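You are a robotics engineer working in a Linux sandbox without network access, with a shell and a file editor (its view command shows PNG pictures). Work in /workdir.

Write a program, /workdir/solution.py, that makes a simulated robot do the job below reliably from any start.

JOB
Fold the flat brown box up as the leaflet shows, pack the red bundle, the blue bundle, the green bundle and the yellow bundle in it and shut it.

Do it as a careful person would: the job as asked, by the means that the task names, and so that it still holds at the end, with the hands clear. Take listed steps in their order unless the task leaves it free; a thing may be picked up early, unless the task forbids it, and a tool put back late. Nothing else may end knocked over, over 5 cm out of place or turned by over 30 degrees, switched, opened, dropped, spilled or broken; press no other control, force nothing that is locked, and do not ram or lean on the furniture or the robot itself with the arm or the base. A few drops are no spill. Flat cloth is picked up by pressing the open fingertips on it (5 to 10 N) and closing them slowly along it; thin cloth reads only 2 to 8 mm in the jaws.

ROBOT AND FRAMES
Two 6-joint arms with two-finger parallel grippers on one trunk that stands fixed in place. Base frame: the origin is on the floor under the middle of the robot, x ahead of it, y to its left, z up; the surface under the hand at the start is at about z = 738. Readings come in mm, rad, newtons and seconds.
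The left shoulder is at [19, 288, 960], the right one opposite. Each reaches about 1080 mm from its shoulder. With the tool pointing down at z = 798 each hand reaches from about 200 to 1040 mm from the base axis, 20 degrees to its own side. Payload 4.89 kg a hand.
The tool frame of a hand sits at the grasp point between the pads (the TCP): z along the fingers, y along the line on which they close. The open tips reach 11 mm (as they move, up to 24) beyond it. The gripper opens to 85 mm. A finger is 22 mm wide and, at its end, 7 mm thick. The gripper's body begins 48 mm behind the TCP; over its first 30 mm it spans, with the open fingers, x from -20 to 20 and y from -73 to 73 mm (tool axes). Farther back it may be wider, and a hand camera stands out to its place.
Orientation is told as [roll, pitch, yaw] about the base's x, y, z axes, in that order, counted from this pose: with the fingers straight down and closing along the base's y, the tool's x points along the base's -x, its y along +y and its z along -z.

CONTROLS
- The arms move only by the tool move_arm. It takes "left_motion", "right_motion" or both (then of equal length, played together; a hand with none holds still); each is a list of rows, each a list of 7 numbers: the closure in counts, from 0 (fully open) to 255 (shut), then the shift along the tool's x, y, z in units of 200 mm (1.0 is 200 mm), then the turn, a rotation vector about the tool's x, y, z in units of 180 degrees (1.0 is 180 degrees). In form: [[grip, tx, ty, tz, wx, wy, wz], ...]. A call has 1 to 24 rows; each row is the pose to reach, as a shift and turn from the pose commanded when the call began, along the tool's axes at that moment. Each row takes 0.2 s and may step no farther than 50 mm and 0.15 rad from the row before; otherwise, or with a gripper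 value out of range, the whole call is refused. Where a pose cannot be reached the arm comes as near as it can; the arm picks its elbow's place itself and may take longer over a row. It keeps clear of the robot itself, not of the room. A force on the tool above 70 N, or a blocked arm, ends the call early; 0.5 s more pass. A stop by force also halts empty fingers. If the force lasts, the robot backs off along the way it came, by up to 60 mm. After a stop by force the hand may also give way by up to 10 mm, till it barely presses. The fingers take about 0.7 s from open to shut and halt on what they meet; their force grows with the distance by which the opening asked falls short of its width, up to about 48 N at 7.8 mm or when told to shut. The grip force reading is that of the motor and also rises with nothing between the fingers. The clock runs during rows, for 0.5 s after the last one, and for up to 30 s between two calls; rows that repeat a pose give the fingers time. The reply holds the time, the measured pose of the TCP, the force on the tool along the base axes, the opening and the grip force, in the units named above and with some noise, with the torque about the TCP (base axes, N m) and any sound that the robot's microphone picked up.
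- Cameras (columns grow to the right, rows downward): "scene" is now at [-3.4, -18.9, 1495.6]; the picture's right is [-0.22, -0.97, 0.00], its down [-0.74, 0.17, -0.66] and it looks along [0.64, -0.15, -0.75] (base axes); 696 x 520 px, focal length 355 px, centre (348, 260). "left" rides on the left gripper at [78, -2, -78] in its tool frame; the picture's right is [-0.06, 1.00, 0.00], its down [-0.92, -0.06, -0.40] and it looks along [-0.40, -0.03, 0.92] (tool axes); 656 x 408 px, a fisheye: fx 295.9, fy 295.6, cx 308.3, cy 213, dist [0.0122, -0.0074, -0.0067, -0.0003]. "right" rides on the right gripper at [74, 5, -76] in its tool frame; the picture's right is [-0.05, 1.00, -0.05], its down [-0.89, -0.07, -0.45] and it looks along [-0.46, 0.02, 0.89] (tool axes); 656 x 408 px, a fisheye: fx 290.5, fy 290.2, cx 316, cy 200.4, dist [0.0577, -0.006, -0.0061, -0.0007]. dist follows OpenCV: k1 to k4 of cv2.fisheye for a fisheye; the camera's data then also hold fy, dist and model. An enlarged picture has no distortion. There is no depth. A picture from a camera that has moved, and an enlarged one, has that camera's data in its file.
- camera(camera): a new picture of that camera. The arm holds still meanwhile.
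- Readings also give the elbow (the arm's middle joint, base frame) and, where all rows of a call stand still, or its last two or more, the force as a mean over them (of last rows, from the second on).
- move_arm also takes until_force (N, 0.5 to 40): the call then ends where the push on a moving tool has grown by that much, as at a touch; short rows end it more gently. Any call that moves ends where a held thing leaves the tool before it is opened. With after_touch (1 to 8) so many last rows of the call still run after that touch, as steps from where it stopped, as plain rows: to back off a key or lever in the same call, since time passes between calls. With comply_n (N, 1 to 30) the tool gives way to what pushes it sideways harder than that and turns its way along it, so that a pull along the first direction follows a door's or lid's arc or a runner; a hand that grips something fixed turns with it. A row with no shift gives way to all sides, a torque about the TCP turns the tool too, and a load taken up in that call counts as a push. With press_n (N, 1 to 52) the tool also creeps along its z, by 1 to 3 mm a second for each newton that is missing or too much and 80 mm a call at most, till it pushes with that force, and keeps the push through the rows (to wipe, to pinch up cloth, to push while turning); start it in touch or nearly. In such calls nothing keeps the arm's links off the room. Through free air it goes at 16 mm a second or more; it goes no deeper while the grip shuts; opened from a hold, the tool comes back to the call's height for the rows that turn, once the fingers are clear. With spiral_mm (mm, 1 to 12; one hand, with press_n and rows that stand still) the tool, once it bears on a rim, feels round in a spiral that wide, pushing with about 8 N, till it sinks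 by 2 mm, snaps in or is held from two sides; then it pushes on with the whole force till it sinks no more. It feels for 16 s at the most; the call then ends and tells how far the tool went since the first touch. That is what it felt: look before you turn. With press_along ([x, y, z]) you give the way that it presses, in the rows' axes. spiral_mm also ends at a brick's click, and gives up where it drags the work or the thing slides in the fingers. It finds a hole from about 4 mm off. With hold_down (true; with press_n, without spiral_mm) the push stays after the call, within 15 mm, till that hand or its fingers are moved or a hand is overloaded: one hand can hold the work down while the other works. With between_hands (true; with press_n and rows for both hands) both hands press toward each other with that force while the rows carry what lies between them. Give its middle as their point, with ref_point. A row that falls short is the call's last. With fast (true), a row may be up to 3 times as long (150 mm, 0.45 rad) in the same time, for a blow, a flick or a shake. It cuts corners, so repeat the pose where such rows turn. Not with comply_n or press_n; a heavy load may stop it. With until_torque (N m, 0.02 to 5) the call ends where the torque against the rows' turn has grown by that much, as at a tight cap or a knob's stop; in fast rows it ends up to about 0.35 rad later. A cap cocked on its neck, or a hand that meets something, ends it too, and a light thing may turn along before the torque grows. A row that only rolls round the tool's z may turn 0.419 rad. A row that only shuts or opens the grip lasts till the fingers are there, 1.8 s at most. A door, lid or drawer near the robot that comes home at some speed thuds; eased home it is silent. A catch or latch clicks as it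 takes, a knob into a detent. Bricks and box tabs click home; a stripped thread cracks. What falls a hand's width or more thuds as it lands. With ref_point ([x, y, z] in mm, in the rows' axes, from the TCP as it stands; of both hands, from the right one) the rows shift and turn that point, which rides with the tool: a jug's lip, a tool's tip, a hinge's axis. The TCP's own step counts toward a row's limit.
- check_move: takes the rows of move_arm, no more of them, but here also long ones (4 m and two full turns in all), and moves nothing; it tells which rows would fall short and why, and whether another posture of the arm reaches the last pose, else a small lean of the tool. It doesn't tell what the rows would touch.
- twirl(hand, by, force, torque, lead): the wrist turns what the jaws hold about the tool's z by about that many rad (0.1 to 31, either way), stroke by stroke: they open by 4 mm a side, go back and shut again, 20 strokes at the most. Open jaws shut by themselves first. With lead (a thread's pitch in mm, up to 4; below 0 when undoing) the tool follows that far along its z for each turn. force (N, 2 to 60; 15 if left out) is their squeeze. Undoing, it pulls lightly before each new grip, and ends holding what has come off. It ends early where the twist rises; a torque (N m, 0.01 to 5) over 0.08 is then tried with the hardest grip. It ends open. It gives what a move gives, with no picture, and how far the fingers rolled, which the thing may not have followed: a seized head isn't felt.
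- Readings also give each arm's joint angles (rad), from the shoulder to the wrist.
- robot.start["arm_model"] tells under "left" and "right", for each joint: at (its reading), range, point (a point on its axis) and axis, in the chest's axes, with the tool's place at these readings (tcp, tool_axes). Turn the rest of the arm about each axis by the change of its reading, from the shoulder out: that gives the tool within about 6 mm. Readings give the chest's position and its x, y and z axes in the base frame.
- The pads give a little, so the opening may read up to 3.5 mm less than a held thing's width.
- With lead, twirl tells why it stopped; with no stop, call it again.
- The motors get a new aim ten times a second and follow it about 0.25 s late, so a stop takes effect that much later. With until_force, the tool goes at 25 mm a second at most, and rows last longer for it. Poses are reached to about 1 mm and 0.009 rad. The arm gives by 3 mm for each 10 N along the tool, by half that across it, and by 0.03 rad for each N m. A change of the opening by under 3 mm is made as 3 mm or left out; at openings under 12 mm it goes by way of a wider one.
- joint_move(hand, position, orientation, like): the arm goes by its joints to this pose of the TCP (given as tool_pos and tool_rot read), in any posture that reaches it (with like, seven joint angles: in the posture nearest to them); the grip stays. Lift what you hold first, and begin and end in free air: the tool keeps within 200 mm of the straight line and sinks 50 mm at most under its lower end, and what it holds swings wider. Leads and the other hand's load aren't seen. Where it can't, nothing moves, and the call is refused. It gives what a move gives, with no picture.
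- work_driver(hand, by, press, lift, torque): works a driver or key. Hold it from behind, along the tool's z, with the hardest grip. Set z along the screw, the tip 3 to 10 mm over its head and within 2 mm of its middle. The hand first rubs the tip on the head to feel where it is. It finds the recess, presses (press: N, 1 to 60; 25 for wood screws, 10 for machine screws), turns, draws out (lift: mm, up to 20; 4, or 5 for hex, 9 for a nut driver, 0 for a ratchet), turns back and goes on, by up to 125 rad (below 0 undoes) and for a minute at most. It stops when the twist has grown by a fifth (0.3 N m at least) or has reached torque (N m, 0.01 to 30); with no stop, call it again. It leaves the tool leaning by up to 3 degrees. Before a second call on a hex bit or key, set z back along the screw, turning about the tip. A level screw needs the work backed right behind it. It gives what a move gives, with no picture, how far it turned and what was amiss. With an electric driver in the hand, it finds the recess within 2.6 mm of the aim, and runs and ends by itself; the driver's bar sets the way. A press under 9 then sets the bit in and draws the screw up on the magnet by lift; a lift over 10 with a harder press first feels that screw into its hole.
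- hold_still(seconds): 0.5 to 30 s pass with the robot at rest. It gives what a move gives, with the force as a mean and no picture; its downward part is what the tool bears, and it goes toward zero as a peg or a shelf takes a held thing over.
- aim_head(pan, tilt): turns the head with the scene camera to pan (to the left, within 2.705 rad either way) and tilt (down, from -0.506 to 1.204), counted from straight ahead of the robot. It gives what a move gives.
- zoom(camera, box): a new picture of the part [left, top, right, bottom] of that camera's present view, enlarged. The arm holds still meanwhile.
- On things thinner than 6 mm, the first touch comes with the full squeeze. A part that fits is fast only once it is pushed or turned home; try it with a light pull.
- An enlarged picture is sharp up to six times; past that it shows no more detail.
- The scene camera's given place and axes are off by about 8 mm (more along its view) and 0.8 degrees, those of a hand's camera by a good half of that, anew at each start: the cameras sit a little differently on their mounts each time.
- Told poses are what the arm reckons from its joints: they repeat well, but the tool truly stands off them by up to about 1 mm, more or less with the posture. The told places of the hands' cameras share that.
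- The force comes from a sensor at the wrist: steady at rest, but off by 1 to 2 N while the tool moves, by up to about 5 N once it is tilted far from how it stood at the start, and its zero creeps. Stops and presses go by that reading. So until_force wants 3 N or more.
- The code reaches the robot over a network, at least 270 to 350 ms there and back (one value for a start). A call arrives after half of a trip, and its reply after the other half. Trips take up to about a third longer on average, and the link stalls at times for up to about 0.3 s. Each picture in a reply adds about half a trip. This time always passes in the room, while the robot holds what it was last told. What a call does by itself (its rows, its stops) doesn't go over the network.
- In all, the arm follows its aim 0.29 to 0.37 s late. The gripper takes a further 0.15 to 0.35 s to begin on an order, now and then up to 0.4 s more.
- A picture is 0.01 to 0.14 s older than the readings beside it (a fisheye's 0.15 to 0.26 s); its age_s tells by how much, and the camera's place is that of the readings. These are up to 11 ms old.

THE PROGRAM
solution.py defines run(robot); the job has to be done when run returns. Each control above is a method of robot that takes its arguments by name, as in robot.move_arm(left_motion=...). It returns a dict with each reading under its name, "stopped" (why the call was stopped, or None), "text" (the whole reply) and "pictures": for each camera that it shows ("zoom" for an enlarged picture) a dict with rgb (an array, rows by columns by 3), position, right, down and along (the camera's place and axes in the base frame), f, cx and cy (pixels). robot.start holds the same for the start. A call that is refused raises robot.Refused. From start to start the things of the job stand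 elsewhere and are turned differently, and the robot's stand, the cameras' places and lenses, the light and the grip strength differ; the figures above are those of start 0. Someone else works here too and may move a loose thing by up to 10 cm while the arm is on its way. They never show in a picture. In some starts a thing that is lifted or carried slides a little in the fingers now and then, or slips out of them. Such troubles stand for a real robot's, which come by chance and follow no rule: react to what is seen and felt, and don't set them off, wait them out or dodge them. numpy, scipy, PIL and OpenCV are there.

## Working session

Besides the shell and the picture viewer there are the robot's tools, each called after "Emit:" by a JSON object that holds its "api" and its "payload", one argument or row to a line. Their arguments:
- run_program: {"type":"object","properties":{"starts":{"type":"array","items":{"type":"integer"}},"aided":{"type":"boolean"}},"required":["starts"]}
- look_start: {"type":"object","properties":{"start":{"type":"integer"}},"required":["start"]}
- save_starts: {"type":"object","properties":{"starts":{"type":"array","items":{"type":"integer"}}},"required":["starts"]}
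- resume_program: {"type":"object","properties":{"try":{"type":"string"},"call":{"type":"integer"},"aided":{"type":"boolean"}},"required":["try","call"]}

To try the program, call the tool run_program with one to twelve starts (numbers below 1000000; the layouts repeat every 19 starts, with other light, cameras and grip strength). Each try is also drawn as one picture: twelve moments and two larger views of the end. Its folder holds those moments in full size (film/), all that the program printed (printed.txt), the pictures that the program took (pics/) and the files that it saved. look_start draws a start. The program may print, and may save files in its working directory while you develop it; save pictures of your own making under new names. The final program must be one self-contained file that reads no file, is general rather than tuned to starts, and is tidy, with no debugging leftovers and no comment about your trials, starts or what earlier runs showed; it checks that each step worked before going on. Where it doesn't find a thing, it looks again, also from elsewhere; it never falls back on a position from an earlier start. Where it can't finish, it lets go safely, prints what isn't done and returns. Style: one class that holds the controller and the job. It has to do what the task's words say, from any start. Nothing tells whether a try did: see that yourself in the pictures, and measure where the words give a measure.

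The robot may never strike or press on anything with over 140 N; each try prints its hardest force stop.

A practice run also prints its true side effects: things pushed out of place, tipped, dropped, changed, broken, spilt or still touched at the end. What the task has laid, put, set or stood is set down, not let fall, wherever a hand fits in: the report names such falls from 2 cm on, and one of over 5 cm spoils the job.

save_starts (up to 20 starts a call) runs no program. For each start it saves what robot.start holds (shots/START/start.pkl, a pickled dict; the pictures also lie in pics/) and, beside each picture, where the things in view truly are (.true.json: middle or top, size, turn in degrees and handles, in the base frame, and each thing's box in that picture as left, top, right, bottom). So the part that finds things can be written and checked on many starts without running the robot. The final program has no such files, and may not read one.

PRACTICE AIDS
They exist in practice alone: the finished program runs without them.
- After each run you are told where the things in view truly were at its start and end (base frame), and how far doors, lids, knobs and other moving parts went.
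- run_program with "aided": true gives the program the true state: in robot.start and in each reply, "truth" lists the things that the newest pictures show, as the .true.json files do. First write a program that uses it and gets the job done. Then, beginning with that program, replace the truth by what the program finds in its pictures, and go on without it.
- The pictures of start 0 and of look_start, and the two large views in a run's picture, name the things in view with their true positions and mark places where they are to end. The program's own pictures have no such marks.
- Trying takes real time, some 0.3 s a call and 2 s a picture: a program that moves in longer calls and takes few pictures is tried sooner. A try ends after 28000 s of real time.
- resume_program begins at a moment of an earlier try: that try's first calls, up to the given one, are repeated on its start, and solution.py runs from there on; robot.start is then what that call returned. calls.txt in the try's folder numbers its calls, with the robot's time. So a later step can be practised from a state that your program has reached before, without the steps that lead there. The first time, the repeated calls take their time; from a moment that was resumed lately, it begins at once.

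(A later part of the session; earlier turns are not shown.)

Emit:
{"api": "run_program", "payload": {
  "starts": [0,1,2,3,4,5,6,7,8,9],
  "aided": true
}}

```text
start 0: the program ran to its end; ended at 31 s after 17 calls; force stops 0; side effects: none; picture: runs/032_start0/film.png
truly, at the start (base frame, mm): flat brown box middle [481.0, 111.0, 740.0], turned 9.0 degrees; red bundle middle [639.0, -168.0, 751.0], turned -31.0 degrees; flat brown box inside top [481.0, 112.0, 741.0], turned 9.0 degrees; blue bundle middle [487.0, -483.0, 751.0], turned 57.0 degrees; green bundle middle [707.0, -208.0, 751.0], turned 173.0 degrees; yellow bundle middle [696.0, -357.0, 751.0], turned 179.0 degrees; flat brown box right side middle [598.0, 129.0, 740.0], turned to 0.0 degrees (shut 90.0, open 0.0); leaflet middle [783.0, 136.0, 871.0], turned -97.0 degrees; flat brown box right front ear middle [613.0, 25.0, 740.0], turned to -0.0 degrees (shut 90.0, open 0.0); flat brown box right back ear middle [582.0, 230.0, 740.0], turned to 0.0 degrees (shut 90.0, open 0.0); flat brown box front wall middle [497.0, 9.0, 740.0], turned to -0.0 degrees (shut 90.0, open 0.0); flat brown box back wall middle [465.0, 213.0, 740.0], turned to -0.0 degrees (shut 90.0, open 0.0); flat brown box wall top middle [500.0, -16.0, 740.0], turned to -0.0 degrees (shut 90.0, open 0.0); flat brown box inner wall middle [504.0, -40.0, 740.0], turned to 0.0 degrees (shut 90.0, open 0.0); flat brown box right lid wing middle [557.0, 329.0, 740.0], turned to 0.0 degrees (shut 90.0, open 0.0); flat brown box left side middle [364.0, 93.0, 740.0], turned to 0.0 degrees (shut 90.0, open 0.0)
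truly, at the end (base frame, mm): flat brown box middle [481.0, 111.0, 740.0], turned 9.0 degrees; red bundle middle [639.0, -168.0, 751.0], turned -31.0 degrees; flat brown box inside top [481.0, 112.0, 741.0], turned 9.0 degrees; blue bundle middle [487.0, -483.0, 751.0], turned 57.0 degrees; green bundle middle [707.0, -208.0, 751.0], turned 173.0 degrees; yellow bundle middle [696.0, -357.0, 751.0], turned 179.0 degrees; flat brown box lid middle [450.0, 310.0, 740.0], turned to 0.0 degrees (shut 90.0, open 0.0); flat brown box right lid wing middle [557.0, 329.0, 740.0], turned to 0.0 degrees (shut 90.0, open 0.0); flat brown box lid flap middle [436.0, 402.0, 740.0], turned to 0.0 degrees (shut 90.0, open 0.0); flat brown box back wall middle [465.0, 213.0, 740.0], turned to -0.0 degrees (shut 90.0, open 0.0); flat brown box left lid wing middle [343.0, 296.0, 740.0], turned to 0.0 degrees (shut 90.0, open 0.0); flat brown box right back ear middle [582.0, 230.0, 740.0], turned to 0.0 degrees (shut 90.0, open 0.0); yellow tray middle [569.0, 500.0, 749.0], turned -133.0 degrees; flat brown box left back ear middle [349.0, 194.0, 740.0], turned to 0.0 degrees (shut 90.0, open 0.0); flat brown box inner wall middle [504.0, -40.0, 740.0], turned to 0.0 degrees (shut 90.0, open 0.0)
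truly, parts that move: flat brown box right side turns from 90 (shut) to 0 (open) degrees: 0 at the start, 0 to 0 on the way, 0 at the end; flat brown box right front ear turns from 90 (shut) to 0 (open) degrees: -0 at the start, -0 to -0 on the way, -0 at the end; flat brown box right back ear turns from 90 (shut) to 0 (open) degrees: 0 at the start, 0 to 0 on the way, 0 at the end; flat brown box front wall turns from 90 (shut) to 0 (open) degrees: -0 at the start, -0 to -0 on the way, -0 at the end; flat brown box back wall turns from 90 (shut) to 0 (open) degrees: -0 at the start, -0 to -0 on the way, -0 at the end; flat brown box wall top turns from 90 (shut) to 0 (open) degrees: -0 at the start, -0 to -0 on the way, -0 at the end; flat brown box inner wall turns from 90 (shut) to 0 (open) degrees: 0 at the start, 0 to 0 on the way, 0 at the end; flat brown box right lid wing turns from 90 (shut) to 0 (open) degrees: 0 at the start, 0 to 0 on the way, 0 at the end

start 1: the program ran to its end; ended at 30 s after 17 calls; force stops 0; side effects: none; picture: runs/032_start1/film.png
truly, at the start (base frame, mm): flat brown box middle [622.0, 84.0, 739.0], turned 1.0 degrees; red bundle middle [831.0, -104.0, 750.0], turned -21.0 degrees; flat brown box inside top [622.0, 86.0, 741.0], turned 1.0 degrees; blue bundle middle [681.0, -154.0, 750.0], turned 95.0 degrees; green bundle middle [676.0, -286.0, 750.0], turned -99.0 degrees; yellow bundle middle [621.0, -234.0, 750.0], turned -74.0 degrees; flat brown box left side middle [504.0, 82.0, 739.0], turned to 0.0 degrees (shut 90.0, open 0.0); flat brown box left back ear middle [503.0, 185.0, 739.0], turned to 0.0 degrees (shut 90.0, open 0.0); flat brown box back wall middle [621.0, 188.0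, 739.0], turned to -0.0 degrees (shut 90.0, open 0.0); flat brown box left front ear middle [507.0, -23.0, 739.0], turned to -0.0 degrees (shut 90.0, open 0.0); flat brown box front wall middle [624.0, -19.0, 739.0], turned to -0.0 degrees (shut 90.0, open 0.0); flat brown box wall top middle [625.0, -44.0, 739.0], turned to -0.0 degrees (shut 90.0, open 0.0); flat brown box left lid wing middle [510.0, 286.0, 739.0], turned to 0.0 degrees (shut 90.0, open 0.0); flat brown box inner wall middle [625.0, -68.0, 739.0], turned to 0.0 degrees (shut 90.0, open 0.0); flat brown box lid middle [619.0, 286.0, 739.0], turned to 0.0 degrees (shut 90.0, open 0.0); flat brown box right side middle [741.0, 87.0, 739.0], turned to 0.0 degrees (shut 90.0, open 0.0)
truly, at the end (base frame, mm): flat brown box middle [622.0, 84.0, 739.0], turned 1.0 degrees; red bundle middle [831.0, -104.0, 750.0], turned -21.0 degrees; flat brown box inside top [622.0, 86.0, 741.0], turned 1.0 degrees; blue bundle middle [681.0, -154.0, 750.0], turned 95.0 degrees; green bundle middle [676.0, -286.0, 750.0], turned -99.0 degrees; yellow bundle middle [621.0, -234.0, 750.0], turned -74.0 degrees; flat brown box left lid wing middle [510.0, 286.0, 739.0], turned to 0.0 degrees (shut 90.0, open 0.0); flat brown box lid flap middle [617.0, 379.0, 739.0], turned to 0.0 degrees (shut 90.0, open 0.0); flat brown box lid middle [619.0, 286.0, 739.0], turned to 0.0 degrees (shut 90.0, open 0.0); flat brown box left back ear middle [503.0, 185.0, 739.0], turned to 0.0 degrees (shut 90.0, open 0.0); flat brown box back wall middle [621.0, 188.0, 739.0], turned to -0.0 degrees (shut 90.0, open 0.0)
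truly, parts that move: flat brown box left side turns from 90 (shut) to 0 (open) degrees: 0 at the start, 0 to 0 on the way, 0 at the end; flat brown box left back ear turns from 90 (shut) to 0 (open) degrees: 0 at the start, 0 to 0 on the way, 0 at the end; flat brown box back wall turns from 90 (shut) to 0 (open) degrees: -0 at the start, -0 to -0 on the way, -0 at the end; flat brown box left front ear turns from 90 (shut) to 0 (open) degrees: -0 at the start, -0 to -0 on the way, -0 at the end; flat brown box front wall turns from 90 (shut) to 0 (open) degrees: -0 at the start, -0 to -0 on the way, -0 at the end; flat brown box wall top turns from 90 (shut) to 0 (open) degrees: -0 at the start, -0 to -0 on the way, -0 at the end; flat brown box left lid wing turns from 90 (shut) to 0 (open) degrees: 0 at the start, 0 to 0 on the way, 0 at the end; flat brown box inner wall turns from 90 (shut) to 0 (open) degrees: 0 at the start, 0 to 0 on the way, 0 at the end

start 2: the program crashed; ended at 7 s after 5 calls; force stops 0; side effects: none; picture: runs/032_start2/film.png
truly, at the start (base frame, mm): flat brown box middle [549.0, -45.0, 732.0], turned -7.0 degrees; red bundle middle [520.0, -274.0, 744.0], turned -94.0 degrees; flat brown box inside top [549.0, -43.0, 733.0], turned -7.0 degrees; blue bundle middle [361.0, -310.0, 744.0], turned -75.0 degrees; green bundle middle [495.0, -478.0, 744.0], turned 2.0 degrees; yellow bundle middle [461.0, -381.0, 744.0], turned -100.0 degrees; flat brown box back wall middle [562.0, 57.0, 732.0], turned to -0.0 degrees (shut 90.0, open 0.0); flat brown box right side middle [666.0, -60.0, 732.0], turned to 0.0 degrees (shut 90.0, open 0.0); flat brown box front wall middle [536.0, -148.0, 732.0],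 turned to -0.0 degrees (shut 90.0, open 0.0); flat brown box left side middle [432.0, -30.0, 732.0], turned to 0.0 degrees (shut 90.0, open 0.0); flat brown box right back ear middle [679.0, 41.0, 732.0], turned to 0.0 degrees (shut 90.0, open 0.0); flat brown box wall top middle [533.0, -172.0, 732.0], turned to -0.0 degrees (shut 90.0, open 0.0); flat brown box left back ear middle [445.0, 72.0, 732.0], turned to 0.0 degrees (shut 90.0, open 0.0); flat brown box right front ear middle [653.0, -165.0, 732.0], turned to -0.0 degrees (shut 90.0, open 0.0); flat brown box inner wall middle [530.0, -196.0, 732.0], turned to 0.0 degrees (shut 90.0, open 0.0); flat brown box left front ear middle [419.0, -135.0, 732.0], turned to -0.0 degrees (shut 90.0, open 0.0)
truly, at the end (base frame, mm): flat brown box middle [549.0, -45.0, 732.0], turned -7.0 degrees; red bundle middle [520.0, -274.0, 744.0], turned -94.0 degrees; flat brown box inside top [549.0, -43.0, 733.0], turned -7.0 degrees; blue bundle middle [361.0, -310.0, 744.0], turned -75.0 degrees; green bundle middle [495.0, -478.0, 744.0], turned 2.0 degrees; yellow bundle middle [461.0, -381.0, 744.0], turned -100.0 degrees; new module middle [469.0, 436.0, 745.0], turned -130.0 degrees; yellow tray middle [573.0, 435.0, 742.0], turned -87.0 degrees; flat brown box lid flap middle [587.0, 247.0, 732.0], turned to 0.0 degrees (shut 90.0, open 0.0); flat brown box left lid wing middle [468.0, 171.0, 732.0], turned to 0.0 degrees (shut 90.0, open 0.0)
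truly, parts that move: flat brown box back wall turns from 90 (shut) to 0 (open) degrees: -0 at the start, -0 to -0 on the way, -0 at the end; flat brown box right side turns from 90 (shut) to 0 (open) degrees: 0 at the start, 0 to 0 on the way, 0 at the end; flat brown box front wall turns from 90 (shut) to 0 (open) degrees: -0 at the start, -0 to -0 on the way, -0 at the end; flat brown box left side turns from 90 (shut) to 0 (open) degrees: 0 at the start, 0 to 0 on the way, 0 at the end; flat brown box right back ear turns from 90 (shut) to 0 (open) degrees: 0 at the start, 0 to 0 on the way, 0 at the end; flat brown box wall top turns from 90 (shut) to 0 (open) degrees: -0 at the start, -0 to -0 on the way, -0 at the end; flat brown box left back ear turns from 90 (shut) to 0 (open) degrees: 0 at the start, 0 to 0 on the way, 0 at the end; flat brown box right front ear turns from 90 (shut) to 0 (open) degrees: -0 at the start, -0 to -0 on the way, -0 at the end
Traceback (most recent call last):
  File "solution.py", line 195, in run
    s.track(); D['frame']=(s.c,s.B)
                           ^^^
AttributeError: 'Job' object has no attribute 'c'. Did you mean: 'sc'?

start 3: the program crashed; ended at 7 s after 5 calls; force stops 0; side effects: none; picture: runs/032_start3/film.png
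truly, at the start (base frame, mm): flat brown box middle [614.0, -146.0, 747.0], turned -26.0 degrees; red bundle middle [651.0, -430.0, 759.0], turned 64.0 degrees; flat brown box inside top [615.0, -145.0, 748.0], turned -26.0 degrees; blue bundle middle [597.0, -596.0, 759.0], turned 118.0 degrees; green bundle middle [459.0, -579.0, 759.0], turned -62.0 degrees; yellow bundle middle [514.0, -368.0, 759.0], turned 22.0 degrees; flat brown box back wall middle [659.0, -53.0, 747.0], turned to -0.0 degrees (shut 90.0, open 0.0); flat brown box left back ear middle [553.0, -2.0, 747.0], turned to 0.0 degrees (shut 90.0, open 0.0); flat brown box left side middle [508.0, -94.0, 747.0], turned to 0.0 degrees (shut 90.0, open 0.0); flat brown box left lid wing middle [606.0, 85.0, 747.0], turned to 0.0 degrees (shut 90.0, open 0.0); flat brown box lid middle [702.0, 35.0, 747.0], turned to 0.0 degrees (shut 90.0, open 0.0); flat brown box front wall middle [569.0, -239.0, 747.0], turned to -0.0 degrees (shut 90.0, open 0.0); flat brown box right back ear middle [765.0, -106.0, 747.0], turned to 0.0 degrees (shut 90.0, open 0.0); flat brown box left front ear middle [462.0, -189.0, 747.0], turned to -0.0 degrees (shut 90.0, open 0.0); flat brown box right side middle [720.0, -198.0, 747.0], turned to 0.0 degrees (shut 90.0, open 0.0); flat brown box wall top middle [558.0, -261.0, 747.0], turned to -0.0 degrees (shut 90.0, open 0.0)
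truly, at the end (base frame, mm): flat brown box middle [614.0, -146.0, 747.0], turned -26.0 degrees; red bundle middle [651.0, -430.0, 759.0], turned 64.0 degrees; flat brown box inside top [615.0, -145.0, 748.0], turned -26.0 degrees; blue bundle middle [597.0, -596.0, 759.0], turned 118.0 degrees; green bundle middle [459.0, -579.0, 759.0], turned -62.0 degrees; yellow bundle middle [514.0, -368.0, 759.0], turned 22.0 degrees; new module middle [646.0, 352.0, 760.0], turned -109.0 degrees; flat brown box inner wall middle [547.0, -283.0, 747.0], turned to 0.0 degrees (shut 90.0, open 0.0); flat brown box wall top middle [558.0, -261.0, 747.0], turned to -0.0 degrees (shut 90.0, open 0.0)
truly, parts that move: flat brown box back wall turns from 90 (shut) to 0 (open) degrees: -0 at the start, -0 to -0 on the way, -0 at the end; flat brown box left back ear turns from 90 (shut) to 0 (open) degrees: 0 at the start, 0 to 0 on the way, 0 at the end; flat brown box left side turns from 90 (shut) to 0 (open) degrees: 0 at the start, 0 to 0 on the way, 0 at the end; flat brown box left lid wing turns from 90 (shut) to 0 (open) degrees: 0 at the start, 0 to 0 on the way, 0 at the end; flat brown box lid turns from 90 (shut) to 0 (open) degrees: 0 at the start, 0 to 0 on the way, 0 at the end; flat brown box front wall turns from 90 (shut) to 0 (open) degrees: -0 at the start, -0 to -0 on the way, -0 at the end; flat brown box right back ear turns from 90 (shut) to 0 (open) degrees: 0 at the start, 0 to 0 on the way, 0 at the end; flat brown box left front ear turns from 90 (shut) to 0 (open) degrees: -0 at the start, -0 to -0 on the way, -0 at the end
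Traceback (most recent call last):
  File "solution.py", line 195, in run
    s.track(); D['frame']=(s.c,s.B)
                           ^^^
AttributeError: 'Job' object has no attribute 'c'. Did you mean: 'sc'?

start 4: the program crashed; ended at 7 s after 5 calls; force stops 0; side effects: none; picture: runs/032_start4/film.png
truly, at the start (base frame, mm): flat brown box middle [671.0, -118.0, 748.0], turned 18.0 degrees; red bundle middle [604.0, -561.0, 760.0], turned -4.0 degrees; flat brown box inside top [671.0, -117.0, 749.0], turned 18.0 degrees; blue bundle middle [557.0, -398.0, 760.0], turned 94.0 degrees; green bundle middle [478.0, -512.0, 760.0], turned 4.0 degrees; yellow bundle middle [718.0, -459.0, 760.0], turned 85.0 degrees; flat brown box left back ear middle [528.0, -56.0, 748.0], turned to 0.0 degrees (shut 90.0, open 0.0); flat brown box left side middle [559.0, -154.0, 748.0], turned to 0.0 degrees (shut 90.0, open 0.0); flat brown box left lid wing middle [506.0, 43.0, 748.0], turned to 0.0 degrees (shut 90.0, open 0.0); flat brown box back wall middle [640.0, -20.0, 748.0], turned to -0.0 degrees (shut 90.0, open 0.0); flat brown box lid middle [610.0, 73.0, 748.0], turned to 0.0 degrees (shut 90.0, open 0.0); flat brown box left front ear middle [591.0, -255.0, 748.0], turned to -0.0 degrees (shut 90.0, open 0.0); flat brown box lid flap middle [582.0, 162.0, 748.0], turned to 0.0 degrees (shut 90.0, open 0.0); flat brown box front wall middle [703.0, -217.0, 748.0], turned to -0.0 degrees (shut 90.0, open 0.0); flat brown box wall top middle [710.0, -241.0, 748.0], turned to -0.0 degrees (shut 90.0, open 0.0); flat brown box right back ear middle [753.0, 15.0, 748.0], turned to 0.0 degrees (shut 90.0, open 0.0)
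truly, at the end (base frame, mm): flat brown box middle [671.0, -118.0, 748.0], turned 18.0 degrees; red bundle middle [604.0, -561.0, 760.0], turned -4.0 degrees; flat brown box inside top [671.0, -117.0, 749.0], turned 18.0 degrees; blue bundle middle [557.0, -398.0, 760.0], turned 94.0 degrees; green bundle middle [478.0, -512.0, 760.0], turned 4.0 degrees; yellow bundle middle [718.0, -459.0, 760.0], turned 85.0 degrees; new module middle [655.0, 385.0, 760.0], turned -98.0 degrees; flat brown box lid flap middle [582.0, 162.0, 748.0], turned to 0.0 degrees (shut 90.0, open 0.0)
truly, parts that move: flat brown box left back ear turns from 90 (shut) to 0 (open) degrees: 0 at the start, 0 to 0 on the way, 0 at the end; flat brown box left side turns from 90 (shut) to 0 (open) degrees: 0 at the start, 0 to 0 on the way, 0 at the end; flat brown box left lid wing turns from 90 (shut) to 0 (open) degrees: 0 at the start, 0 to 0 on the way, 0 at the end; flat brown box back wall turns from 90 (shut) to 0 (open) degrees: -0 at the start, -0 to -0 on the way, -0 at the end; flat brown box lid turns from 90 (shut) to 0 (open) degrees: 0 at the start, 0 to 0 on the way, 0 at the end; flat brown box left front ear turns from 90 (shut) to 0 (open) degrees: -0 at the start, -0 to -0 on the way, -0 at the end; flat brown box lid flap turns from 90 (shut) to 0 (open) degrees: 0 at the start, 0 to 0 on the way, 0 at the end; flat brown box front wall turns from 90 (shut) to 0 (open) degrees: -0 at the start, -0 to -0 on the way, -0 at the end
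Traceback (most recent call last):
  File "solution.py", line 195, in run
    s.track(); D['frame']=(s.c,s.B)
                           ^^^
AttributeError: 'Job' object has no attribute 'c'. Did you mean: 'sc'?

start 5: the program ran to its end; ended at 31 s after 17 calls; force stops 0; side effects: none; picture: runs/032_start5/film.png
truly, at the start (base frame, mm): flat brown box middle [625.0, 21.0, 732.0], turned 8.0 degrees; red bundle middle [653.0, -384.0, 742.0], turned 166.0 degrees; flat brown box inside top [625.0, 23.0, 733.0], turned 8.0 degrees; blue bundle middle [521.0, -325.0, 742.0], turned 164.0 degrees; green bundle middle [636.0, -217.0, 742.0], turned -110.0 degrees; yellow bundle middle [752.0, -313.0, 742.0], turned -8.0 degrees; flat brown box left back ear middle [494.0, 106.0, 732.0], turned to 0.0 degrees (shut 90.0, open 0.0); flat brown box back wall middle [610.0, 123.0, 732.0], turned to -0.0 degrees (shut 90.0, open 0.0); flat brown box left side middle [508.0, 5.0, 732.0], turned to 0.0 degrees (shut 90.0, open 0.0); flat brown box left lid wing middle [489.0, 208.0, 732.0], turned to 0.0 degrees (shut 90.0, open 0.0); flat brown box lid middle [597.0, 221.0, 732.0], turned to 0.0 degrees (shut 90.0, open 0.0); flat brown box right back ear middle [727.0, 139.0, 732.0], turned to 0.0 degrees (shut 90.0, open 0.0); flat brown box front wall middle [639.0, -81.0, 732.0], turned to -0.0 degrees (shut 90.0, open 0.0); flat brown box left front ear middle [523.0, -99.0, 732.0], turned to -0.0 degrees (shut 90.0, open 0.0); flat brown box right side middle [742.0, 38.0, 732.0], turned to 0.0 degrees (shut 90.0, open 0.0); flat brown box right lid wing middle [704.0, 238.0, 732.0], turned to 0.0 degrees (shut 90.0, open 0.0)
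truly, at the end (base frame, mm): flat brown box middle [625.0, 21.0, 732.0], turned 8.0 degrees; red bundle middle [653.0, -384.0, 742.0], turned 166.0 degrees; flat brown box inside top [625.0, 23.0, 733.0], turned 8.0 degrees; blue bundle middle [521.0, -325.0, 742.0], turned 164.0 degrees; green bundle middle [636.0, -217.0, 742.0], turned -110.0 degrees; yellow bundle middle [752.0, -313.0, 742.0], turned -8.0 degrees; flat brown box lid flap middle [584.0, 313.0, 732.0], turned to 0.0 degrees (shut 90.0, open 0.0); flat brown box left lid wing middle [489.0, 208.0, 732.0], turned to 0.0 degrees (shut 90.0, open 0.0); flat brown box lid middle [597.0, 221.0, 732.0], turned to 0.0 degrees (shut 90.0, open 0.0); flat brown box inner wall middle [646.0, -130.0, 732.0], turned to 0.0 degrees (shut 90.0, open 0.0); flat brown box left front ear middle [523.0, -99.0, 732.0], turned to -0.0 degrees (shut 90.0, open 0.0)
truly, parts that move: flat brown box left back ear turns from 90 (shut) to 0 (open) degrees: 0 at the start, 0 to 0 on the way, 0 at the end; flat brown box back wall turns from 90 (shut) to 0 (open) degrees: -0 at the start, -0 to -0 on the way, -0 at the end; flat brown box left side turns from 90 (shut) to 0 (open) degrees: 0 at the start, 0 to 0 on the way, 0 at the end; flat brown box left lid wing turns from 90 (shut) to 0 (open) degrees: 0 at the start, 0 to 0 on the way, 0 at the end; flat brown box lid turns from 90 (shut) to 0 (open) degrees: 0 at the start, 0 to 0 on the way, 0 at the end; flat brown box right back ear turns from 90 (shut) to 0 (open) degrees: 0 at the start, 0 to 0 on the way, 0 at the end; flat brown box front wall turns from 90 (shut) to 0 (open) degrees: -0 at the start, -0 to -0 on the way, -0 at the end; flat brown box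 left front ear turns from 90 (shut) to 0 (open) degrees: -0 at the start, -0 to -0 on the way, -0 at the end

start 6: the program ran to its end; ended at 32 s after 17 calls; force stops 0; side effects: none; picture: runs/032_start6/film.png
truly, at the start (base frame, mm): flat brown box middle [594.0, -33.0, 751.0], turned -10.0 degrees; red bundle middle [678.0, -382.0, 762.0], turned 164.0 degrees; flat brown box inside top [594.0, -31.0, 752.0], turned -10.0 degrees; blue bundle middle [592.0, -321.0, 762.0], turned -174.0 degrees; green bundle middle [898.0, -362.0, 762.0], turned 38.0 degrees; yellow bundle middle [494.0, -251.0, 762.0], turned -54.0 degrees; flat brown box back wall middle [613.0, 68.0, 751.0], turned to -0.0 degrees (shut 90.0, open 0.0); flat brown box left side middle [478.0, -12.0, 751.0], turned to 0.0 degrees (shut 90.0, open 0.0); flat brown box left back ear middle [497.0, 89.0, 751.0], turned to 0.0 degrees (shut 90.0, open 0.0); flat brown box front wall middle [575.0, -135.0, 751.0], turned to -0.0 degrees (shut 90.0, open 0.0); flat brown box left front ear middle [459.0, -115.0, 751.0], turned to -0.0 degrees (shut 90.0, open 0.0); flat brown box right side middle [710.0, -55.0, 751.0], turned to 0.0 degrees (shut 90.0, open 0.0); flat brown box wall top middle [571.0, -159.0, 751.0], turned to -0.0 degrees (shut 90.0, open 0.0); flat brown box right back ear middle [728.0, 46.0, 751.0], turned to 0.0 degrees (shut 90.0, open 0.0); flat brown box lid middle [630.0, 165.0, 751.0], turned to 0.0 degrees (shut 90.0, open 0.0); flat brown box inner wall middle [566.0, -183.0, 751.0], turned to 0.0 degrees (shut 90.0, open 0.0)
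truly, at the end (base frame, mm): flat brown box middle [594.0, -33.0, 751.0], turned -10.0 degrees; red bundle middle [678.0, -382.0, 762.0], turned 164.0 degrees; flat brown box inside top [594.0, -31.0, 752.0], turned -10.0 degrees; blue bundle middle [592.0, -321.0, 762.0], turned -174.0 degrees; green bundle middle [898.0, -362.0, 762.0], turned 38.0 degrees; yellow bundle middle [494.0, -251.0, 762.0], turned -54.0 degrees; flat brown box inner wall middle [566.0, -183.0, 751.0], turned to 0.0 degrees (shut 90.0, open 0.0); flat brown box wall top middle [571.0, -159.0, 751.0], turned to -0.0 degrees (shut 90.0, open 0.0); flat brown box right front ear middle [691.0, -158.0, 751.0], turned to -0.0 degrees (shut 90.0, open 0.0); flat brown box front wall middle [575.0, -135.0, 751.0], turned to -0.0 degrees (shut 90.0, open 0.0); flat brown box left lid wing middle [524.0, 187.0, 751.0], turned to 0.0 degrees (shut 90.0, open 0.0); new module middle [563.0, 488.0, 764.0], turned -91.0 degrees; flat brown box lid flap middle [647.0, 257.0, 751.0], turned to 0.0 degrees (shut 90.0, open 0.0); flat brown box left front ear middle [459.0, -115.0, 751.0], turned to -0.0 degrees (shut 90.0, open 0.0); yellow tray middle [703.0, 386.0, 761.0], turned -32.0 degrees; flat brown box lid middle [630.0, 165.0, 751.0], turned to 0.0 degrees (shut 90.0, open 0.0)
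truly, parts that move: flat brown box back wall turns from 90 (shut) to 0 (open) degrees: -0 at the start, -0 to -0 on the way, -0 at the end; flat brown box left side turns from 90 (shut) to 0 (open) degrees: 0 at the start, 0 to 0 on the way, 0 at the end; flat brown box left back ear turns from 90 (shut) to 0 (open) degrees: 0 at the start, 0 to 0 on the way, 0 at the end; flat brown box front wall turns from 90 (shut) to 0 (open) degrees: -0 at the start, -0 to -0 on the way, -0 at the end; flat brown box left front ear turns from 90 (shut) to 0 (open) degrees: -0 at the start, -0 to -0 on the way, -0 at the end; flat brown box right side turns from 90 (shut) to 0 (open) degrees: 0 at the start, 0 to 0 on the way, 0 at the end; flat brown box wall top turns from 90 (shut) to 0 (open) degrees: -0 at the start, -0 to -0 on the way, -0 at the end; flat brown box right back ear turns from 90 (shut) to 0 (open) degrees: 0 at the start, 0 to 0 on the way, 0 at the end

start 7: the program ran to its end; ended at 30 s after 17 calls; force stops 0; side effects: none; picture: runs/032_start7/film.png
truly, at the start (base frame, mm): flat brown box middle [548.0, 67.0, 749.0], turned -4.0 degrees; red bundle middle [432.0, -320.0, 760.0], turned 47.0 degrees; flat brown box inside top [548.0, 69.0, 750.0], turned -4.0 degrees; blue bundle middle [548.0, -304.0, 760.0], turned -43.0 degrees; green bundle middle [635.0, -316.0, 760.0], turned -85.0 degrees; yellow bundle middle [490.0, -174.0, 760.0], turned -134.0 degrees; flat brown box right side middle [666.0, 58.0, 749.0], turned to 0.0 degrees (shut 90.0, open 0.0); leaflet middle [826.0, -4.0, 880.0], turned -86.0 degrees; flat brown box right back ear middle [673.0, 161.0, 749.0], turned to 0.0 degrees (shut 90.0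, open 0.0); flat brown box right front ear middle [658.0, -47.0, 749.0], turned to -0.0 degrees (shut 90.0, open 0.0); flat brown box back wall middle [556.0, 170.0, 749.0], turned to -0.0 degrees (shut 90.0, open 0.0); flat brown box front wall middle [540.0, -36.0, 749.0], turned to -0.0 degrees (shut 90.0, open 0.0); flat brown box wall top middle [538.0, -61.0, 749.0], turned to -0.0 degrees (shut 90.0, open 0.0); flat brown box inner wall middle [537.0, -85.0, 749.0], turned to 0.0 degrees (shut 90.0, open 0.0); flat brown box right lid wing middle [671.0, 262.0, 749.0], turned to 0.0 degrees (shut 90.0, open 0.0); flat brown box left side middle [430.0, 76.0, 749.0], turned to 0.0 degrees (shut 90.0, open 0.0)
truly, at the end (base frame, mm): flat brown box middle [548.0, 67.0, 749.0], turned -4.0 degrees; red bundle middle [432.0, -320.0, 760.0], turned 47.0 degrees; flat brown box inside top [548.0, 69.0, 750.0], turned -4.0 degrees; blue bundle middle [548.0, -304.0, 760.0], turned -43.0 degrees; green bundle middle [635.0, -316.0, 760.0], turned -85.0 degrees; yellow bundle middle [490.0, -174.0, 760.0], turned -134.0 degrees; flat brown box left lid wing middle [455.0, 279.0, 749.0], turned to 0.0 degrees (shut 90.0, open 0.0); flat brown box lid flap middle [570.0, 361.0, 749.0], turned to 0.0 degrees (shut 90.0, open 0.0); flat brown box lid middle [563.0, 268.0, 749.0], turned to 0.0 degrees (shut 90.0, open 0.0); flat brown box left back ear middle [438.0, 178.0, 749.0], turned to 0.0 degrees (shut 90.0, open 0.0); leaflet middle [826.0, -4.0, 880.0], turned -86.0 degrees; flat brown box back wall middle [556.0, 170.0, 749.0], turned to -0.0 degrees (shut 90.0, open 0.0); flat brown box right front ear middle [658.0, -47.0, 749.0], turned to -0.0 degrees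 (shut 90.0, open 0.0); flat brown box inner wall middle [537.0, -85.0, 749.0], turned to 0.0 degrees (shut 90.0, open 0.0); flat brown box right lid wing middle [671.0, 262.0, 749.0], turned to 0.0 degrees (shut 90.0, open 0.0); flat brown box wall top middle [538.0, -61.0, 749.0], turned to -0.0 degrees (shut 90.0, open 0.0)
truly, parts that move: flat brown box right side turns from 90 (shut) to 0 (open) degrees: 0 at the start, 0 to 0 on the way, 0 at the end; flat brown box right back ear turns from 90 (shut) to 0 (open) degrees: 0 at the start, 0 to 0 on the way, 0 at the end; flat brown box right front ear turns from 90 (shut) to 0 (open) degrees: -0 at the start, -0 to -0 on the way, -0 at the end; flat brown box back wall turns from 90 (shut) to 0 (open) degrees: -0 at the start, -0 to -0 on the way, -0 at the end; flat brown box front wall turns from 90 (shut) to 0 (open) degrees: -0 at the start, -0 to -0 on the way, -0 at the end; flat brown box wall top turns from 90 (shut) to 0 (open) degrees: -0 at the start, -0 to -0 on the way, -0 at the end; flat brown box inner wall turns from 90 (shut) to 0 (open) degrees: 0 at the start, 0 to 0 on the way, 0 at the end; flat brown box right lid wing turns from 90 (shut) to 0 (open) degrees: 0 at the start, 0 to 0 on the way, 0 at the end

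start 8: the program ran to its end; ended at 32 s after 17 calls; force stops 0; side effects: none; picture: runs/032_start8/film.png
truly, at the start (base frame, mm): flat brown box middle [517.0, -53.0, 750.0], turned 4.0 degrees; red bundle middle [446.0, -266.0, 762.0], turned 33.0 degrees; flat brown box inside top [517.0, -52.0, 751.0], turned 4.0 degrees; blue bundle middle [514.0, -322.0, 762.0], turned -7.0 degrees; green bundle middle [445.0, -416.0, 762.0], turned 65.0 degrees; yellow bundle middle [601.0, -334.0, 762.0], turned -36.0 degrees; flat brown box right side middle [635.0, -44.0, 750.0], turned to 0.0 degrees (shut 90.0, open 0.0); leaflet middle [819.0, 10.0, 881.0], turned -95.0 degrees; flat brown box right back ear middle [626.0, 58.0, 750.0], turned to 0.0 degrees (shut 90.0, open 0.0); flat brown box right front ear middle [643.0, -149.0, 750.0], turned to -0.0 degrees (shut 90.0, open 0.0); flat brown box front wall middle [525.0, -156.0, 750.0], turned to -0.0 degrees (shut 90.0, open 0.0); flat brown box back wall middle [509.0, 50.0, 750.0], turned to -0.0 degrees (shut 90.0, open 0.0); flat brown box wall top middle [527.0, -181.0, 750.0], turned to -0.0 degrees (shut 90.0, open 0.0); flat brown box inner wall middle [529.0, -205.0, 750.0], turned to 0.0 degrees (shut 90.0, open 0.0); flat brown box right lid wing middle [609.0, 159.0, 750.0], turned to 0.0 degrees (shut 90.0, open 0.0); flat brown box left side middle [399.0, -62.0, 750.0], turned to 0.0 degrees (shut 90.0, open 0.0)
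truly, at the end (base frame, mm): flat brown box middle [517.0, -53.0, 750.0], turned 4.0 degrees; red bundle middle [446.0, -266.0, 762.0], turned 33.0 degrees; flat brown box inside top [517.0, -52.0, 751.0], turned 4.0 degrees; blue bundle middle [514.0, -322.0, 762.0], turned -7.0 degrees; green bundle middle [445.0, -416.0, 762.0], turned 65.0 degrees; yellow bundle middle [601.0, -334.0, 762.0], turned -36.0 degrees; flat brown box inner wall middle [529.0, -205.0, 750.0], turned to 0.0 degrees (shut 90.0, open 0.0); flat brown box wall top middle [527.0, -181.0, 750.0], turned to -0.0 degrees (shut 90.0, open 0.0); flat brown box front wall middle [525.0, -156.0, 750.0], turned to -0.0 degrees (shut 90.0, open 0.0); flat brown box left front ear middle [407.0, -167.0, 750.0], turned to -0.0 degrees (shut 90.0, open 0.0); flat brown box lid flap middle [494.0, 241.0, 750.0], turned to 0.0 degrees (shut 90.0, open 0.0); yellow tray middle [570.0, 436.0, 760.0], turned -139.0 degrees; flat brown box right front ear middle [643.0, -149.0, 750.0], turned to -0.0 degrees (shut 90.0, open 0.0); new module middle [469.0, 529.0, 762.0], turned -90.0 degrees; flat brown box lid middle [501.0, 147.0, 750.0], turned to 0.0 degrees (shut 90.0, open 0.0); flat brown box left lid wing middle [393.0, 142.0, 750.0], turned to 0.0 degrees (shut 90.0, open 0.0)
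truly, parts that move: flat brown box right side turns from 90 (shut) to 0 (open) degrees: 0 at the start, 0 to 0 on the way, 0 at the end; flat brown box right back ear turns from 90 (shut) to 0 (open) degrees: 0 at the start, 0 to 0 on the way, 0 at the end; flat brown box right front ear turns from 90 (shut) to 0 (open) degrees: -0 at the start, -0 to -0 on the way, -0 at the end; flat brown box front wall turns from 90 (shut) to 0 (open) degrees: -0 at the start, -0 to -0 on the way, -0 at the end; flat brown box back wall turns from 90 (shut) to 0 (open) degrees: -0 at the start, -0 to -0 on the way, -0 at the end; flat brown box wall top turns from 90 (shut) to 0 (open) degrees: -0 at the start, -0 to -0 on the way, -0 at the end; flat brown box inner wall turns from 90 (shut) to 0 (open) degrees: 0 at the start, 0 to 0 on the way, 0 at the end; flat brown box right lid wing turns from 90 (shut) to 0 (open) degrees: 0 at the start, 0 to 0 on the way, 0 at the end

start 9: the program ran to its end; ended at 29 s after 17 calls; force stops 0; side effects: none; picture: runs/032_start9/film.png
truly, at the start (base frame, mm): flat brown box middle [584.0, 182.0, 750.0], turned 10.0 degrees; red bundle middle [619.0, -87.0, 761.0], turned 84.0 degrees; flat brown box inside top [584.0, 183.0, 751.0], turned 10.0 degrees; blue bundle middle [808.0, -213.0, 761.0], turned 20.0 degrees; green bundle middle [677.0, -206.0, 761.0], turned -11.0 degrees; yellow bundle middle [587.0, -245.0, 761.0], turned 69.0 degrees; flat brown box left side middle [468.0, 160.0, 750.0], turned to 0.0 degrees (shut 90.0, open 0.0); flat brown box back wall middle [566.0, 283.0, 750.0], turned to -0.0 degrees (shut 90.0, open 0.0); flat brown box left back ear middle [450.0, 261.0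, 750.0], turned to 0.0 degrees (shut 90.0, open 0.0); flat brown box front wall middle [603.0, 80.0, 750.0], turned to -0.0 degrees (shut 90.0, open 0.0); flat brown box left front ear middle [487.0, 57.0, 750.0], turned to -0.0 degrees (shut 90.0, open 0.0); flat brown box wall top middle [607.0, 56.0, 750.0], turned to -0.0 degrees (shut 90.0, open 0.0); flat brown box right side middle [701.0, 203.0, 750.0], turned to 0.0 degrees (shut 90.0, open 0.0); flat brown box inner wall middle [612.0, 32.0, 750.0], turned to 0.0 degrees (shut 90.0, open 0.0); flat brown box right back ear middle [682.0, 304.0, 750.0], turned to 0.0 degrees (shut 90.0, open 0.0); flat brown box lid middle [548.0, 380.0, 750.0], turned to 0.0 degrees (shut 90.0, open 0.0)
truly, at the end (base frame, mm): flat brown box middle [584.0, 182.0, 750.0], turned 10.0 degrees; red bundle middle [619.0, -87.0, 761.0], turned 84.0 degrees; flat brown box inside top [584.0, 183.0, 751.0], turned 10.0 degrees; blue bundle middle [808.0, -213.0, 761.0], turned 20.0 degrees; green bundle middle [677.0, -206.0, 761.0], turned -11.0 degrees; yellow bundle middle [587.0, -245.0, 761.0], turned 69.0 degrees; flat brown box left lid wing middle [441.0, 363.0, 750.0], turned to 0.0 degrees (shut 90.0, open 0.0); flat brown box left back ear middle [450.0, 261.0, 750.0], turned to 0.0 degrees (shut 90.0, open 0.0); flat brown box lid middle [548.0, 380.0, 750.0], turned to 0.0 degrees (shut 90.0, open 0.0); flat brown box back wall middle [566.0, 283.0, 750.0], turned to -0.0 degrees (shut 90.0, open 0.0); flat brown box lid flap middle [531.0, 472.0, 750.0], turned to 0.0 degrees (shut 90.0, open 0.0); flat brown box left side middle [468.0, 160.0, 750.0], turned to 0.0 degrees (shut 90.0, open 0.0); flat brown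 box right lid wing middle [654.0, 402.0, 750.0], turned to 0.0 degrees (shut 90.0, open 0.0); flat brown box right back ear middle [682.0, 304.0, 750.0], turned to 0.0 degrees (shut 90.0, open 0.0)
truly, parts that move: flat brown box left side turns from 90 (shut) to 0 (open) degrees: 0 at the start, 0 to 0 on the way, 0 at the end; flat brown box back wall turns from 90 (shut) to 0 (open) degrees: -0 at the start, -0 to -0 on the way, -0 at the end; flat brown box left back ear turns from 90 (shut) to 0 (open) degrees: 0 at the start, 0 to 0 on the way, 0 at the end; flat brown box front wall turns from 90 (shut) to 0 (open) degrees: -0 at the start, -0 to -0 on the way, -0 at the end; flat brown box left front ear turns from 90 (shut) to 0 (open) degrees: -0 at the start, -0 to -0 on the way, -0 at the end; flat brown box wall top turns from 90 (shut) to 0 (open) degrees: -0 at the start, -0 to -0 on the way, -0 at the end; flat brown box right side turns from 90 (shut) to 0 (open) degrees: 0 at the start, 0 to 0 on the way, 0 at the end; flat brown box inner wall turns from 90 (shut) to 0 (open) degrees: 0 at the start, 0 to 0 on the way, 0 at the end
```

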